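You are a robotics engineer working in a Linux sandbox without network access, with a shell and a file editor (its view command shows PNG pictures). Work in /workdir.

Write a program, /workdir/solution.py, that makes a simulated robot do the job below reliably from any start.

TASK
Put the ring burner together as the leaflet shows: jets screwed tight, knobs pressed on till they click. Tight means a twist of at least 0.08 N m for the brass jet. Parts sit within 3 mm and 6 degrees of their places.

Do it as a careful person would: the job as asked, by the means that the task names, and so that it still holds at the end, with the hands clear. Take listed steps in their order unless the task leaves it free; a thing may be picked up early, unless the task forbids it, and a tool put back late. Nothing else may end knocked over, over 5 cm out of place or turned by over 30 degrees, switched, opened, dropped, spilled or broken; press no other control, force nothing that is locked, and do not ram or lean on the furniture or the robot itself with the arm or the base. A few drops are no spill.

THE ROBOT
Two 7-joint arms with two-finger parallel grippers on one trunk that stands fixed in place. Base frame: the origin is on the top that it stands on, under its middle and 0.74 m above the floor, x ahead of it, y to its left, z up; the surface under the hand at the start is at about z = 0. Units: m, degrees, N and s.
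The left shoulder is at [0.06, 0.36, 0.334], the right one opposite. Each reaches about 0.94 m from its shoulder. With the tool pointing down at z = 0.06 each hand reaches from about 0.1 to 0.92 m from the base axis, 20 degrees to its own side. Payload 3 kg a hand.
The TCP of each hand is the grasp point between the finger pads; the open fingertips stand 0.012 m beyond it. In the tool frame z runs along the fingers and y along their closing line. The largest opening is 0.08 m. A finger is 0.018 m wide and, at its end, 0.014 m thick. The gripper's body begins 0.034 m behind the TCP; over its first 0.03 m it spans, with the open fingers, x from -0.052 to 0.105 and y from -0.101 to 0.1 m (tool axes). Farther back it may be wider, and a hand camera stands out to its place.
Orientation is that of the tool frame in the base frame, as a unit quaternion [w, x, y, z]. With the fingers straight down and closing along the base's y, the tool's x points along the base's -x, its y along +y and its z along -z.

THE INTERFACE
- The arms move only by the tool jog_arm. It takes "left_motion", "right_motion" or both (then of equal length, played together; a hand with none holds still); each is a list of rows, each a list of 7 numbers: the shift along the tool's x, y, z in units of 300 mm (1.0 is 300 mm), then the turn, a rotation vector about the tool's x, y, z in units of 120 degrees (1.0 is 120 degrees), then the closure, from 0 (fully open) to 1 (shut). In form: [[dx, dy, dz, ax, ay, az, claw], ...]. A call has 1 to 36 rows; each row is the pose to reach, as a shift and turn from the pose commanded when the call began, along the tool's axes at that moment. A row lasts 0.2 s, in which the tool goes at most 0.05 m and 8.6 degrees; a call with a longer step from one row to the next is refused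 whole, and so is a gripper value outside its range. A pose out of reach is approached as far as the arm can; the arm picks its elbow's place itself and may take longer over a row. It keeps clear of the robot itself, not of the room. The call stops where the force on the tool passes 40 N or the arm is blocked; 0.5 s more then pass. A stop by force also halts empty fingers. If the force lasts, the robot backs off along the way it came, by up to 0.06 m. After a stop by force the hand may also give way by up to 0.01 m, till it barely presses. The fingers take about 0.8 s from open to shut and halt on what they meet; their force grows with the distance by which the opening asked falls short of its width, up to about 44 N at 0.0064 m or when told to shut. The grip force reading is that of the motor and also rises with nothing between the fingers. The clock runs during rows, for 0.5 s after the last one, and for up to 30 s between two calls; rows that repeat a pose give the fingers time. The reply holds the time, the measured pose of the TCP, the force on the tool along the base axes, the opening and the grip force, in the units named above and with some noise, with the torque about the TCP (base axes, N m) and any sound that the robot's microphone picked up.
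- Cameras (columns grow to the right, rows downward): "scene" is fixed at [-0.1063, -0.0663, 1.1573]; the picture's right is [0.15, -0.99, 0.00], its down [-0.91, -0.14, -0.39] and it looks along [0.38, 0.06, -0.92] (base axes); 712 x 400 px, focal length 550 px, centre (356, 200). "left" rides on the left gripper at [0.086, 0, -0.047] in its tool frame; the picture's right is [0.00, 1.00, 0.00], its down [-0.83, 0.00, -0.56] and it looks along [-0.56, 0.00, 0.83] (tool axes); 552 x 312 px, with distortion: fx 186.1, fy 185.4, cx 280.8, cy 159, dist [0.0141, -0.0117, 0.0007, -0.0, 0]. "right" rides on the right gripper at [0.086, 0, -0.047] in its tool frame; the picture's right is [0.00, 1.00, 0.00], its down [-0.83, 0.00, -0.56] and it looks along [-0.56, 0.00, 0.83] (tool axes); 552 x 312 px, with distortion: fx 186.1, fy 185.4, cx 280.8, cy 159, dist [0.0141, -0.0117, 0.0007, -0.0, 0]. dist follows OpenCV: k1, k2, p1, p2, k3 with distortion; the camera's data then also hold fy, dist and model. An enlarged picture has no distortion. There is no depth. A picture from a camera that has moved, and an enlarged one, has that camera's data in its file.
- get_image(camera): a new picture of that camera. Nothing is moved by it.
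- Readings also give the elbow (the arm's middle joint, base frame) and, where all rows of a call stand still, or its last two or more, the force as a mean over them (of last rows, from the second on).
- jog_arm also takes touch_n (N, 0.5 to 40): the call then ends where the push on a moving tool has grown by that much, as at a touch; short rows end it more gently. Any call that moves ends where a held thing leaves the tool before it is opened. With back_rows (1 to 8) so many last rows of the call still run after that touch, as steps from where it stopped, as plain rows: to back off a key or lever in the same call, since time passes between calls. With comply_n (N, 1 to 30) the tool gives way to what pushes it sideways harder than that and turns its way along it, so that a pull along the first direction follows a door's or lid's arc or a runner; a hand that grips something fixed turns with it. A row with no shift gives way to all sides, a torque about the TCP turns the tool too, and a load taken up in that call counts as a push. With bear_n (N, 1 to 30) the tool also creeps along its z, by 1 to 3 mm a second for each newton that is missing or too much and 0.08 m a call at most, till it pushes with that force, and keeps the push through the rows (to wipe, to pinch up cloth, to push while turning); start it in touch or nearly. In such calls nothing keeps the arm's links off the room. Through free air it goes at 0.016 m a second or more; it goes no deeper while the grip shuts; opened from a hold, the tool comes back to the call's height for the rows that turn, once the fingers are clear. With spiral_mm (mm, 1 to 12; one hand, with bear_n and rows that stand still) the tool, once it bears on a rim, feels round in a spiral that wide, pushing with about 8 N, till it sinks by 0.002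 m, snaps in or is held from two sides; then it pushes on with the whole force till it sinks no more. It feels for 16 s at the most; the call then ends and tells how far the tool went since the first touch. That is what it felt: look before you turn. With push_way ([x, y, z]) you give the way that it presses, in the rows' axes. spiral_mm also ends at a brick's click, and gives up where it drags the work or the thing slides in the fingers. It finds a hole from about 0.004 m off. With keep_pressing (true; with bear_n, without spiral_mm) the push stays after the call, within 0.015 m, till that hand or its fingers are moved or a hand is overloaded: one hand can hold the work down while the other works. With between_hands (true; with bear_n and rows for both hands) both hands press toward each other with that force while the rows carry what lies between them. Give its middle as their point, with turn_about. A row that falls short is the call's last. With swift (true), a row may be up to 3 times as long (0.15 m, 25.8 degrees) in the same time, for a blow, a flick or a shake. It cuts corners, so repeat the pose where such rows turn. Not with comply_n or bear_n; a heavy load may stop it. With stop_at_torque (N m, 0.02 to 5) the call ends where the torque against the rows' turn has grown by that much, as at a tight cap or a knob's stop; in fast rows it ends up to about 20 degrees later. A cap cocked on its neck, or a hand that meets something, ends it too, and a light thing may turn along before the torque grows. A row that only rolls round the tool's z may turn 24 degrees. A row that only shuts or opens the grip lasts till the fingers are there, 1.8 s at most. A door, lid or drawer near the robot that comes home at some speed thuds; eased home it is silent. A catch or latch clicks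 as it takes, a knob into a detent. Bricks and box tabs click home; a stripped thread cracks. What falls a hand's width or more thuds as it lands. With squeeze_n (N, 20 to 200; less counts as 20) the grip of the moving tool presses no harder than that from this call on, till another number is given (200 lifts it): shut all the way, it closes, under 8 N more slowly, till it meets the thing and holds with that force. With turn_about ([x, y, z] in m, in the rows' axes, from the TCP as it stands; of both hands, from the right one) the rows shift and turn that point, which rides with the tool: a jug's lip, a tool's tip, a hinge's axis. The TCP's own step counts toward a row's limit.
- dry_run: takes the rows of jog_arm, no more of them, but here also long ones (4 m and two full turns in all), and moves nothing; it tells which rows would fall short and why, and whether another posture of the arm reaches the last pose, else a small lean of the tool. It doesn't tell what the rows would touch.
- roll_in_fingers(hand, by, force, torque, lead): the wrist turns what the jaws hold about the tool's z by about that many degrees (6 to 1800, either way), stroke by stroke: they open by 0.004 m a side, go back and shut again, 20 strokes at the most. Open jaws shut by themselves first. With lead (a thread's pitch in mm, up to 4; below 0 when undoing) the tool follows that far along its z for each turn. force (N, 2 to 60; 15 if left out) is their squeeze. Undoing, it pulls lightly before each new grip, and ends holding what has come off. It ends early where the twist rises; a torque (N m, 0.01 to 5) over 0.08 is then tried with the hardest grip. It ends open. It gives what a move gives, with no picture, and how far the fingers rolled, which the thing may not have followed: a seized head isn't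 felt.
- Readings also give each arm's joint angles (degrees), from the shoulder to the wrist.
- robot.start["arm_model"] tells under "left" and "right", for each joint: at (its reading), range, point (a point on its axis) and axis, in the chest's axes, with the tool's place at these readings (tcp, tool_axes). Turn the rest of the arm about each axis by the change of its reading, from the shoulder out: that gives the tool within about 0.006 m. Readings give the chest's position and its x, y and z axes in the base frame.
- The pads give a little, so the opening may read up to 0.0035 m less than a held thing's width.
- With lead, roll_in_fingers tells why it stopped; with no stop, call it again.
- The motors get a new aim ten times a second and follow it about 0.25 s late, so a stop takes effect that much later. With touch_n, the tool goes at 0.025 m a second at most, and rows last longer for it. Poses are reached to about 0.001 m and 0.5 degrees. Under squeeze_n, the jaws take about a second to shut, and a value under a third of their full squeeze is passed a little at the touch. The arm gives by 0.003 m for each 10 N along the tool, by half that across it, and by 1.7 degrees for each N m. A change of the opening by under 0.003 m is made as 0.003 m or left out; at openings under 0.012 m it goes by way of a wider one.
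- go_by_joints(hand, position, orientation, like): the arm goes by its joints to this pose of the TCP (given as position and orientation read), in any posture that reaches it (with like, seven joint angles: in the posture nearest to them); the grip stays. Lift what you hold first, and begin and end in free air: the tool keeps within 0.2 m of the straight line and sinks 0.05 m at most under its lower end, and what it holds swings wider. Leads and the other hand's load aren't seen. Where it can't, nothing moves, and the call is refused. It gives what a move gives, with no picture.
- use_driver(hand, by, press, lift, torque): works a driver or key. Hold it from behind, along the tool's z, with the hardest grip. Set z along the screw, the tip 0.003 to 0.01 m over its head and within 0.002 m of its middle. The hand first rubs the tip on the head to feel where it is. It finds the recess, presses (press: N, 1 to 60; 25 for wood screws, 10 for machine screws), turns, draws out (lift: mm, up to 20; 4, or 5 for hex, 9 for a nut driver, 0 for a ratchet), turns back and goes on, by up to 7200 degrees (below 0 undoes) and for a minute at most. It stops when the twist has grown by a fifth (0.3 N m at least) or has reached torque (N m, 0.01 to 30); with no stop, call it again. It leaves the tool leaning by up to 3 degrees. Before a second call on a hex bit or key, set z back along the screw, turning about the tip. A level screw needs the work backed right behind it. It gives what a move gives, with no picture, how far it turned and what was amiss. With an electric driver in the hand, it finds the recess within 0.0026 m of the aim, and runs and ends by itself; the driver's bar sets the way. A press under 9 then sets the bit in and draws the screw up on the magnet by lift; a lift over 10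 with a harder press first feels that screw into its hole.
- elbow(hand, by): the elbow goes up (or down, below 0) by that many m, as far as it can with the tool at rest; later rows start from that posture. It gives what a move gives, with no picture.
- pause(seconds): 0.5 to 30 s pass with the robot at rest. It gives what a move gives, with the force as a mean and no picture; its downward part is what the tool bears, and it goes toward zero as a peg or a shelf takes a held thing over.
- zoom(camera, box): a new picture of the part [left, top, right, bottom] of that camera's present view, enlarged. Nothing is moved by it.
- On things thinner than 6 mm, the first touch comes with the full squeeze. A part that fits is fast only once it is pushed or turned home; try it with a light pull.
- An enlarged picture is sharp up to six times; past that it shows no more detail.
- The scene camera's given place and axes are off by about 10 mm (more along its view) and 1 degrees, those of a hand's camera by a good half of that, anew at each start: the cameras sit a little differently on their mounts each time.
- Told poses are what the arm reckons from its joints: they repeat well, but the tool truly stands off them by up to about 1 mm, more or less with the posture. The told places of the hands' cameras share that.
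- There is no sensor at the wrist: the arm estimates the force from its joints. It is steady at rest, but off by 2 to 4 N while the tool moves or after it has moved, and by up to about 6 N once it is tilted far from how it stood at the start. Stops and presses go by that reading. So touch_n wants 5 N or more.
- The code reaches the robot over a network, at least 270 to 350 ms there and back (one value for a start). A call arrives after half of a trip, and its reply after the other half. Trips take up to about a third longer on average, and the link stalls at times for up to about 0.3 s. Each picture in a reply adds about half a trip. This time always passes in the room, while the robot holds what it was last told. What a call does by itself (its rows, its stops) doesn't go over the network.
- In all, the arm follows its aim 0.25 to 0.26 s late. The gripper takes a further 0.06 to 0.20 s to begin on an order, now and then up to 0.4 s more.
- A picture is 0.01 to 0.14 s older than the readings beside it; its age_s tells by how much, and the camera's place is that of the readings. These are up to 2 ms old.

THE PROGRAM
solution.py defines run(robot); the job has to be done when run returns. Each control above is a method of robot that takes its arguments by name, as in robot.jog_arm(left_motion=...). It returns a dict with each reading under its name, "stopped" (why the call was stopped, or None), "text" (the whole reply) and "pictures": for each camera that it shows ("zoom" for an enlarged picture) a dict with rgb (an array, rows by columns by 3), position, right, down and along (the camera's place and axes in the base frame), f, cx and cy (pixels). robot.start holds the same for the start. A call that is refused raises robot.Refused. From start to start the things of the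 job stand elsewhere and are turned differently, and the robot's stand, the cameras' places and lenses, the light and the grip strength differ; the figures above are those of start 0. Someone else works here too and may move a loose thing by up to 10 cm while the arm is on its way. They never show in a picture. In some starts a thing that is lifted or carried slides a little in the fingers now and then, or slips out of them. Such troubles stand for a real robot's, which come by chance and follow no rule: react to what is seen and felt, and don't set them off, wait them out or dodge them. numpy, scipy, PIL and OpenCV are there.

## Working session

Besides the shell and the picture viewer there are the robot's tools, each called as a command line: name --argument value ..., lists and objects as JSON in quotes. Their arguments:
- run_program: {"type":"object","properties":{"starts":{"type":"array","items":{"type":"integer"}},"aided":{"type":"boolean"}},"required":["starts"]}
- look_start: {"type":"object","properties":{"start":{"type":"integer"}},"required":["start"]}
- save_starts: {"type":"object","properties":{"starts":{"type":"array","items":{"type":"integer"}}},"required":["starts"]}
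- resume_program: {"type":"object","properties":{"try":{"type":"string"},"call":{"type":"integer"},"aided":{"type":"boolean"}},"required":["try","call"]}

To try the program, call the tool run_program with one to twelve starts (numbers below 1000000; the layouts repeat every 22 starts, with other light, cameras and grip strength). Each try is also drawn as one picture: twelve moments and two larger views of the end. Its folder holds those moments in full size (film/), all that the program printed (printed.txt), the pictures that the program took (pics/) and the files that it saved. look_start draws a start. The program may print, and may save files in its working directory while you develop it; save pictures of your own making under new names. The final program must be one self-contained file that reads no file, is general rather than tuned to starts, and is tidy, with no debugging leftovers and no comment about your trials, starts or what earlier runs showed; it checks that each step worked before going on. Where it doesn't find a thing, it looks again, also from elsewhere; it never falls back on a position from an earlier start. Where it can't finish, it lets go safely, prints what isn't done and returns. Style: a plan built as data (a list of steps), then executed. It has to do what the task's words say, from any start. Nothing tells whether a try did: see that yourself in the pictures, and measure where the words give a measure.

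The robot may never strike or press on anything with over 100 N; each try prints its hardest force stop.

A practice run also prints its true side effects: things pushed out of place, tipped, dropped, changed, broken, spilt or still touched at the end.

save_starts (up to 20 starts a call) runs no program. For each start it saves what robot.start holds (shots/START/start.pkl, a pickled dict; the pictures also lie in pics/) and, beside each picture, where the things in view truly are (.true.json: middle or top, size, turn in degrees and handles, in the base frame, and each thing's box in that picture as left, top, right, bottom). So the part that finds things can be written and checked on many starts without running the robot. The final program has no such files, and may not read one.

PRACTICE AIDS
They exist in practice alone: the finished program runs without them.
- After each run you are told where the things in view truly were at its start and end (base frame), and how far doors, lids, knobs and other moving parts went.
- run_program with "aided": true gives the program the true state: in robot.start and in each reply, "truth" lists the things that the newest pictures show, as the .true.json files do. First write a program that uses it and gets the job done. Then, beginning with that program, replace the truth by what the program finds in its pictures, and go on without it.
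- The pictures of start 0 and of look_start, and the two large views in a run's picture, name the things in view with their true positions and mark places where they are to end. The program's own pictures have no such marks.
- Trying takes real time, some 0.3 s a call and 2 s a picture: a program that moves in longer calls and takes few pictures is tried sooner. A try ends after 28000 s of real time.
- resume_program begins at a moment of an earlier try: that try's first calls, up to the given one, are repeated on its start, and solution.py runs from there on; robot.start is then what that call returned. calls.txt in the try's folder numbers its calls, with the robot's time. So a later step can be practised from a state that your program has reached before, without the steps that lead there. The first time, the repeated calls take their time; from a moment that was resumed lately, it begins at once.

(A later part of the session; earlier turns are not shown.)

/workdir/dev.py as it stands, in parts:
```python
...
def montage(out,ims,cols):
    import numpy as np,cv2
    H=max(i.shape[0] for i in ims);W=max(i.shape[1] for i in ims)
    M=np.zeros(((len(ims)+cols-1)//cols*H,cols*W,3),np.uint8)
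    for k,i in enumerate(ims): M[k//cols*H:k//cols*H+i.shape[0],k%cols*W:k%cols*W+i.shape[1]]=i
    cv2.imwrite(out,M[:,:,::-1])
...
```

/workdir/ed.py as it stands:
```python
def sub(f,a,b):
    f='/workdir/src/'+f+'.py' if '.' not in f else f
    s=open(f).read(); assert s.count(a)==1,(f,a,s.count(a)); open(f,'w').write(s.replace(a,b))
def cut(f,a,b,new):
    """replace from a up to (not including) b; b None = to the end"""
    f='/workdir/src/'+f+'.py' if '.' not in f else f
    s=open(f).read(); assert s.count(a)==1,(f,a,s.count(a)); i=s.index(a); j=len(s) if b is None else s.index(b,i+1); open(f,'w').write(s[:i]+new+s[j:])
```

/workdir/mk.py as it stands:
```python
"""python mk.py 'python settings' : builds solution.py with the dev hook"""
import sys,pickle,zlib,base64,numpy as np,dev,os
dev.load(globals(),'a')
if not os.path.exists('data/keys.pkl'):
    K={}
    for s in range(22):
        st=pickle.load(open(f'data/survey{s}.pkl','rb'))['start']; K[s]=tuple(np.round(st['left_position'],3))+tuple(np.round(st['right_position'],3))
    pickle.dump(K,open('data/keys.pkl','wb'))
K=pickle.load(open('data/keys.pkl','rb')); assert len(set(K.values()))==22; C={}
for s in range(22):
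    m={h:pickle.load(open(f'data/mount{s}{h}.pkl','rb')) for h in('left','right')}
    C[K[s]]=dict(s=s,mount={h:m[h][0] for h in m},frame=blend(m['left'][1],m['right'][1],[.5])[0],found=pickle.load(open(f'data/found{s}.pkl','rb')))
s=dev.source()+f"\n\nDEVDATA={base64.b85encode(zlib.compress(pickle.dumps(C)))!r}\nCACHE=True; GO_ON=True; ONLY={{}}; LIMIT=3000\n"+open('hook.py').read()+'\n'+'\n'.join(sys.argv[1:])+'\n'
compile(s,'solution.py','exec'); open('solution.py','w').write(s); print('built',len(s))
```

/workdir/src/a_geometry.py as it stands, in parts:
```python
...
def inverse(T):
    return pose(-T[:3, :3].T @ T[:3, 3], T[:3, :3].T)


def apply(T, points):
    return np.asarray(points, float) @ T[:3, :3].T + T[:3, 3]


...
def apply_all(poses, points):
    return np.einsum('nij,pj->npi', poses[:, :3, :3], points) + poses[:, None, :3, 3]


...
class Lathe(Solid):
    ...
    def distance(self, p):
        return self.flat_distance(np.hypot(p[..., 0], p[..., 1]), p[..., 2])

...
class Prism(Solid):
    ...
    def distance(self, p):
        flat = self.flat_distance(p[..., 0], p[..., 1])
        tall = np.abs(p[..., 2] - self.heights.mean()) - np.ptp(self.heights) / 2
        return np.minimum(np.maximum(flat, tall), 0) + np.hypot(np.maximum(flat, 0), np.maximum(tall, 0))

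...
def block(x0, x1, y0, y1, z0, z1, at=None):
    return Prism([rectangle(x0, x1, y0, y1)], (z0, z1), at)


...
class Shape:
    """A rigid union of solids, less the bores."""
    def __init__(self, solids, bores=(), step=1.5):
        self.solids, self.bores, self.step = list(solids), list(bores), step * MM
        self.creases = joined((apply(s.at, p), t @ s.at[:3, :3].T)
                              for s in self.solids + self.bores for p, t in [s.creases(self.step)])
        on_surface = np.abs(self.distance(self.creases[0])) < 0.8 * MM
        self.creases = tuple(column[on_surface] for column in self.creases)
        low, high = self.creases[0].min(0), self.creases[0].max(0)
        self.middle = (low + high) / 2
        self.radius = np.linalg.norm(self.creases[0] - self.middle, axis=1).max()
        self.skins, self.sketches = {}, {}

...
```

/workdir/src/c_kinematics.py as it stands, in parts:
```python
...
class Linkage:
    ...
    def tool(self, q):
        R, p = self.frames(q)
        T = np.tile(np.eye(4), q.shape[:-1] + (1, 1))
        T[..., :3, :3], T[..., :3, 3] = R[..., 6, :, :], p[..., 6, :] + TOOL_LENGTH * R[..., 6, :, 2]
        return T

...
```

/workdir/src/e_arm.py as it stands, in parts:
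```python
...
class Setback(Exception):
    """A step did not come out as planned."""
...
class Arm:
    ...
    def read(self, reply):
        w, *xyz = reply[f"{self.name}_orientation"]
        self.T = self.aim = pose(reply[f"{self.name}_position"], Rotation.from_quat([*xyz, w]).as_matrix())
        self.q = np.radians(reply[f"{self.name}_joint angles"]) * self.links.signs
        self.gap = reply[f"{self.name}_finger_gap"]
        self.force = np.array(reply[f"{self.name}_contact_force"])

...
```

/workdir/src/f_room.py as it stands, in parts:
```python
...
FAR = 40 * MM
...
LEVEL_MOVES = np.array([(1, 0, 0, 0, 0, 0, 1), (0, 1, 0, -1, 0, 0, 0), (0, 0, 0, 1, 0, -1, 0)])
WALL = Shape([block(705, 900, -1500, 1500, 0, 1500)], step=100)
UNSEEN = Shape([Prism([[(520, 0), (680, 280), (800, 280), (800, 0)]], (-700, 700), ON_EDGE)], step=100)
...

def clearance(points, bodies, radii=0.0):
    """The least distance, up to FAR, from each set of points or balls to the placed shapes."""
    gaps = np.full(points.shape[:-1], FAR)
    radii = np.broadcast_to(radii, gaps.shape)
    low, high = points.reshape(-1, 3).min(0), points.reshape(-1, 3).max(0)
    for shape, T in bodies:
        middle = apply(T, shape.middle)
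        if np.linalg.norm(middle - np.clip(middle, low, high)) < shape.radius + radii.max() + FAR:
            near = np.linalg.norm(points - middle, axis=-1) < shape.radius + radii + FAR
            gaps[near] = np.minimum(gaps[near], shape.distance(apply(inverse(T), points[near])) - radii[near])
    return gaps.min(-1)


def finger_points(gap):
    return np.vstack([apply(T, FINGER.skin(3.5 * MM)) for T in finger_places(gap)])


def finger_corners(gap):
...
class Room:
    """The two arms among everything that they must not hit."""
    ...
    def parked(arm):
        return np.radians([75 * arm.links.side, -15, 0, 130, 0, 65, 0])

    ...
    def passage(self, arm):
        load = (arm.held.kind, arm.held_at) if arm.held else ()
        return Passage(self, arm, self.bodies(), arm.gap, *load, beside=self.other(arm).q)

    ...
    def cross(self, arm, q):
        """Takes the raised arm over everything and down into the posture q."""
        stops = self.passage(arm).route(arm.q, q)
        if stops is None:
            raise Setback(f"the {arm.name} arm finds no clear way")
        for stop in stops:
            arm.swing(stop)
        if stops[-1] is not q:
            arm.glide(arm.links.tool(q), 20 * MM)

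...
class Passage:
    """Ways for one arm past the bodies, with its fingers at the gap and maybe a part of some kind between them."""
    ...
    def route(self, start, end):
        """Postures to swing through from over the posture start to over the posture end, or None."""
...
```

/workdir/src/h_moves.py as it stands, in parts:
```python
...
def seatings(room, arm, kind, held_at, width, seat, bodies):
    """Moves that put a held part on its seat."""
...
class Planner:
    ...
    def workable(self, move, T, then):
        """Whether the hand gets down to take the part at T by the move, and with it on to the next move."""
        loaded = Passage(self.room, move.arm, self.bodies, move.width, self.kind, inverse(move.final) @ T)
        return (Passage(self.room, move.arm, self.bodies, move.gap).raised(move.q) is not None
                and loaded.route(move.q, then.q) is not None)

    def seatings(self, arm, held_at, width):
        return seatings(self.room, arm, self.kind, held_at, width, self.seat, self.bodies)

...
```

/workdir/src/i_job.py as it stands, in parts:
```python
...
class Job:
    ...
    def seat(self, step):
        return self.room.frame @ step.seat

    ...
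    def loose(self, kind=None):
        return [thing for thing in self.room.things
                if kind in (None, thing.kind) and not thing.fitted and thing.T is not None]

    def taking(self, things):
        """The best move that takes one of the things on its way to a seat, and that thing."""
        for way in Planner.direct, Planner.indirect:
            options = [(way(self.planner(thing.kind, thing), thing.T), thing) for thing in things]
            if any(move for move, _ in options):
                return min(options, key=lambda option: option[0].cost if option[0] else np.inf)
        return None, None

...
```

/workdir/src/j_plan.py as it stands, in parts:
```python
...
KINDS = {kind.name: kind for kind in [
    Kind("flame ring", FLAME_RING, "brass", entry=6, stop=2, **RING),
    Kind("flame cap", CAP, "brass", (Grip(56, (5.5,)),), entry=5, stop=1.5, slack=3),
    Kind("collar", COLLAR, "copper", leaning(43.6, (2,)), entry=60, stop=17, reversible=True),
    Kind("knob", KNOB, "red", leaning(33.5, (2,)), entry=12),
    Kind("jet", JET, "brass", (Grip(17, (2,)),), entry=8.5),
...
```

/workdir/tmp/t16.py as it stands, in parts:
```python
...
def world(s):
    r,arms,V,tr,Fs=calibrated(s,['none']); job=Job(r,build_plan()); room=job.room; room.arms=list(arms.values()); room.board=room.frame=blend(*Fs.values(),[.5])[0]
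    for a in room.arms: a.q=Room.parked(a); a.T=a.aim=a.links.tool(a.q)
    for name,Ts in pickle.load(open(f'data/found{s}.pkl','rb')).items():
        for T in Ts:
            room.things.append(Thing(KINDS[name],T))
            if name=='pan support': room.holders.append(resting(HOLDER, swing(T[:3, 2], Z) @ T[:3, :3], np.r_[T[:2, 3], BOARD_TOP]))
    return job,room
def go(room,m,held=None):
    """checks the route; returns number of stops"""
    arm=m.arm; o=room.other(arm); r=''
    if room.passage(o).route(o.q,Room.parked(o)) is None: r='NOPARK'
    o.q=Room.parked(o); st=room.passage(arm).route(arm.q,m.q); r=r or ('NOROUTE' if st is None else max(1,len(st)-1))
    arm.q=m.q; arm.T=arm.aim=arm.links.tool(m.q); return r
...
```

```bash
cd /workdir && sed -i 's/np.radians(\[75 \* arm.links.side, -15, 0, 130, 0, 65, 0\])/np.radians([85 * arm.links.side, 5, 0, 115, 0, 60, 0])/' src/f_room.py && cat > tmp/t21.py <<'EOF'
exec(open('/workdir/tmp/t16.py').read().split("if __name__")[0])
import cProfile,pstats
job,room=world(11); print([a.links.tool(Room.parked(a))[:3,3] for a in room.arms])
for step in job.plan.values():
    if step.kind.name=='knob': break
    th=job.loose(step.kind)[0]; th.T=job.seat(step); th.fitted=True; job.done[step.name]=th
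pr=cProfile.Profile(); pr.enable(); m,th=job.taking(job.loose(KINDS['knob'])); pr.disable(); print(m.cost,m.arm.name,th.T[:3,3])
pstats.Stats(pr).sort_stats('cumtime').print_stats(22)
EOF
python tmp/t21.py | cut -c1-150 | grep -v '^$'
```

```text
[array([0.1099, 0.9296, 0.3141]), array([ 0.1099, -0.9292,  0.3141])]
17.867943362525992 left [ 0.1681 -0.2721  0.0004]
         9867456 function calls (9867454 primitive calls) in 44.108 seconds
   Ordered by: cumulative time
   List reduced from 276 to 22 due to restriction <22>
   ncalls  tottime  percall  cumtime  percall filename:lineno(function)
        1    0.000    0.000   44.109   44.109 /workdir/src/i_job.py:143(taking)
        2    0.000    0.000   43.237   21.619 /workdir/src/h_moves.py:196(indirect)
        8    0.001    0.000   37.107    4.638 /workdir/src/h_moves.py:182(put_down)
     4371    6.052    0.001   31.274    0.007 /workdir/src/f_room.py:16(clearance)
       28    0.029    0.001   30.098    1.075 /workdir/src/h_moves.py:148(direct)
      378    0.068    0.000   28.343    0.075 /workdir/src/h_moves.py:27(hand_costs)
     3851    0.057    0.000   19.189    0.005 /workdir/src/h_moves.py:60(picks)
      238    0.001    0.000   13.929    0.059 /workdir/src/h_moves.py:145(seatings)
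      238    0.023    0.000   13.928    0.059 /workdir/src/h_moves.py:76(seatings)
   430446   12.465    0.000   12.465    0.000 {method 'reduce' of 'numpy.ufunc' objects}
    36579    0.154    0.000   11.212    0.000 /workdir/src/a_geometry.py:245(distance)
      378    0.042    0.000    7.653    0.020 /workdir/src/h_moves.py:41(moves)
     1645    0.797    0.000    6.395    0.004 /workdir/src/f_room.py:70(arm_clearance)
    42945    1.868    0.000    5.702    0.000 /workdir/src/a_geometry.py:191(distance)
    83886    4.218    0.000    5.282    0.000 /workdir/src/a_geometry.py:121(flat_distance)
        8    0.007    0.001    4.212    0.526 /workdir/src/h_moves.py:115(set_downs)
      498    0.075    0.000    4.047    0.008 /workdir/src/f_room.py:82(postures)
     1480    0.146    0.000    4.037    0.003 /workdir/src/a_geometry.py:89(apply_all)
     6264    3.959    0.001    3.959    0.001 {built-in method numpy._core._multiarray_umath.c_einsum}
   218546    3.525    0.000    3.567    0.000 /workdir/src/a_geometry.py:58(apply)
```

```bash
cd /workdir && cat > /tmp/edit5.py <<'EOF'
import sys; sys.path.insert(0,'/workdir')
from ed import *
cut('f_room','def clearance(','def finger_points','''def clearance(points, bodies, radii=0.0):
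    """The least distance, up to FAR, from each set of points or balls to the placed shapes."""
    sets = points.reshape(-1, *points.shape[-2:])
    radii, gaps = np.broadcast_to(radii, sets.shape[1]), np.full(len(sets), FAR)
    axes = np.ascontiguousarray(sets.transpose(2, 0, 1))
    low, high = axes.min(2), axes.max(2)
    for shape, T in bodies:
        middle = apply(T, shape.middle)[:, None]
        reach = (np.abs(T[:3, :3]) @ shape.half + radii.max() + FAR)[:, None]
        rows = np.flatnonzero(((low < middle + reach) & (high > middle - reach)).all(0))
        if len(rows):
            row, point = np.nonzero((np.abs(axes[:, rows] - middle[..., None]) < reach[..., None]).all(0))
            np.minimum.at(gaps, rows[row], shape.distance(apply(inverse(T), sets[rows[row], point])) - radii[point])
    return gaps.reshape(points.shape[:-2])


''')
sub('a_geometry','self.middle = (low + high) / 2','self.middle, self.half = (low + high) / 2, (high - low) / 2')
sub('a_geometry',"np.einsum('nij,pj->npi', poses[:, :3, :3], points) +","points @ poses[:, :3, :3].transpose(0, 2, 1) +")
sub('f_room','[85 * arm.links.side, 5, 0, 115, 0, 60, 0]','[75 * arm.links.side, 0, 0, 130, 0, 50, 0]')
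cut('h_moves','''        return (Passage(self.room, move.arm, self.bodies, move.gap).raised''','    def seatings(self','''        empty = Passage(self.room, move.arm, self.bodies, move.gap)
        return bool(empty.route(Room.parked(move.arm), move.q) and loaded.route(move.q, then.q))

''')
cut('f_room','''        stops = self.passage(arm).route(arm.q, q)''','        for stop in stops:','''        passage = self.passage(arm)
        stops = passage.route(arm.q, q)
        if stops is None:
            legs = passage.route(arm.q, self.parked(arm)), passage.route(self.parked(arm), q)
            if None in legs:
                raise Setback(f"the {arm.name} arm finds no clear way")
            stops = legs[0] + legs[1]
''')
sub('tmp/t16.py',"r=r or ('NOROUTE' if st is None else max(1,len(st)-1))","r=r or (('VIA' if room.passage(arm).route(arm.q,Room.parked(arm)) and room.passage(arm).route(Room.parked(arm),m.q) else 'NOROUTE') if st is None else max(1,len(st)-1))")
EOF
python /tmp/edit5.py; python tmp/t21.py | cut -c1-150 | grep -v '^$' | head -22
```

```text
[array([0.1941, 0.8603, 0.2594]), array([ 0.1941, -0.8599,  0.2594])]
17.84176342374608 left [ 0.1681 -0.2721  0.0004]
         8081581 function calls (8081579 primitive calls) in 17.749 seconds
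   Ordered by: cumulative time
   List reduced from 277 to 22 due to restriction <22>
   ncalls  tottime  percall  cumtime  percall filename:lineno(function)
        1    0.000    0.000   17.750   17.750 /workdir/src/i_job.py:143(taking)
        2    0.000    0.000   17.264    8.632 /workdir/src/h_moves.py:196(indirect)
        6    0.001    0.000   15.356    2.559 /workdir/src/h_moves.py:182(put_down)
       29    0.028    0.001   13.251    0.457 /workdir/src/h_moves.py:148(direct)
     4067    2.341    0.001    9.947    0.002 /workdir/src/f_room.py:16(clearance)
     4029    0.051    0.000    8.579    0.002 /workdir/src/h_moves.py:60(picks)
      388    0.054    0.000    8.085    0.021 /workdir/src/h_moves.py:27(hand_costs)
      388    0.042    0.000    6.365    0.016 /workdir/src/h_moves.py:41(moves)
      248    0.001    0.000    6.199    0.025 /workdir/src/h_moves.py:145(seatings)
      248    0.022    0.000    6.198    0.025 /workdir/src/h_moves.py:76(seatings)
    22866    0.082    0.000    5.187    0.000 /workdir/src/a_geometry.py:245(distance)
     1489    0.681    0.000    4.482    0.003 /workdir/src/f_room.py:73(arm_clearance)
      510    0.071    0.000    3.370    0.007 /workdir/src/f_room.py:85(postures)
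     1383    0.286    0.000    2.613    0.002 /workdir/src/c_kinematics.py:74(follow)
    47575    1.998    0.000    2.529    0.000 /workdir/src/a_geometry.py:121(flat_distance)
    19987    0.710    0.000    2.185    0.000 /workdir/src/a_geometry.py:191(distance)
```

```bash
cd /workdir && python - <<'EOF'
import cv2,dev,glob
ims=[cv2.imread(f'shots/{s}/pics/000_{c}.png')[:,:,::-1] for s in (0,13) for c in ('left','right')]+[cv2.resize(cv2.imread(f'shots/{s}/pics/000_scene.png'),(552,312))[:,:,::-1] for s in (7,13)]
dev.montage('tmp/v.png',ims,2)
EOF
(python tmp/t16.py 0 1 2 3 4 5 6 7 8 9 10 > tmp/o1 2>&1 &) ; (python tmp/t16.py 11 12 13 14 15 16 17 18 19 20 21 > tmp/o2 2>&1 &); python mk.py "LIMIT=3300"
```

```text
built 160755
```

View /workdir/tmp/v.png

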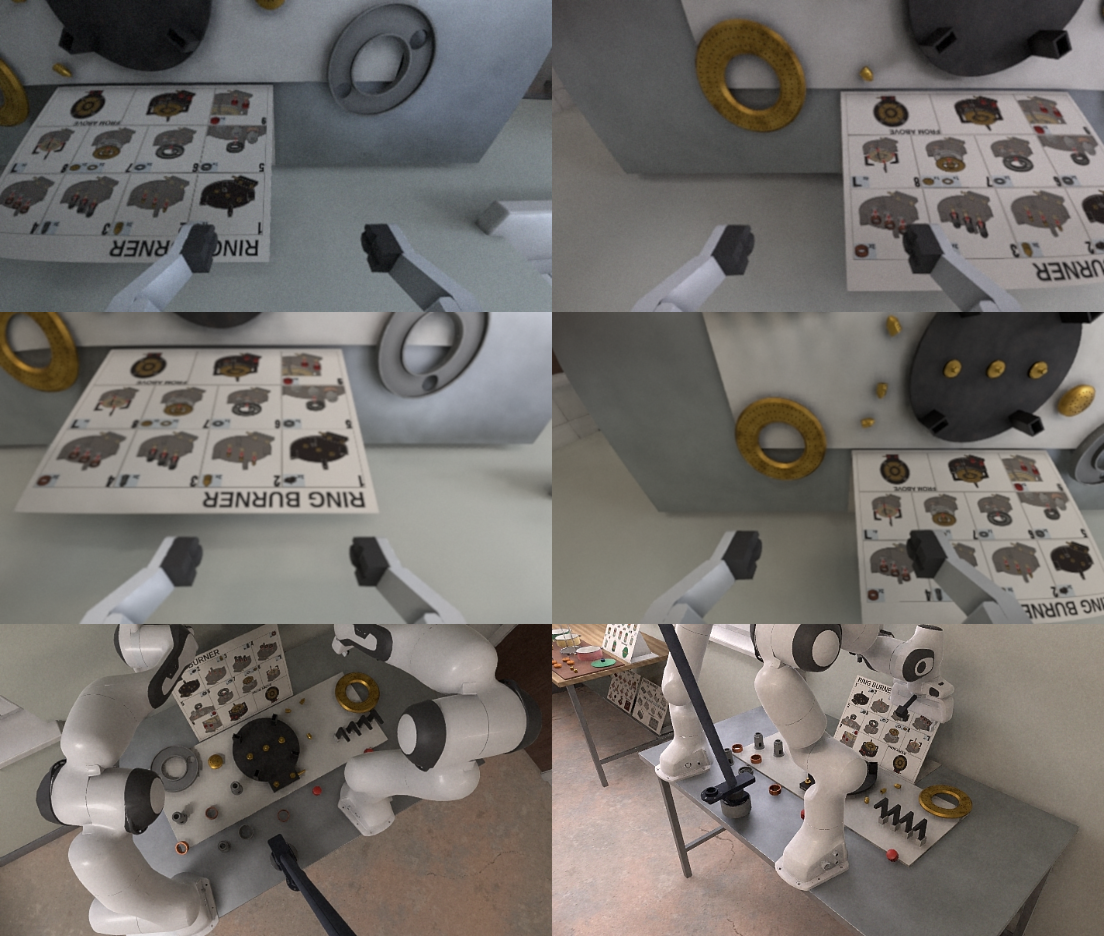

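```bash
cd /workdir && python - <<'EOF'
from ed import *
sub('f_room','WALL = Shape([block(705, 900, -1500, 1500, 0, 1500)], step=100)','WALL = Shape([block(705, 900, -1500, 1500, 0, 1500), block(640, 900, 480, 1500, 70, 260)], step=100)')
EOF
python mk.py "LIMIT=3300"
```

```text
built 160792
```

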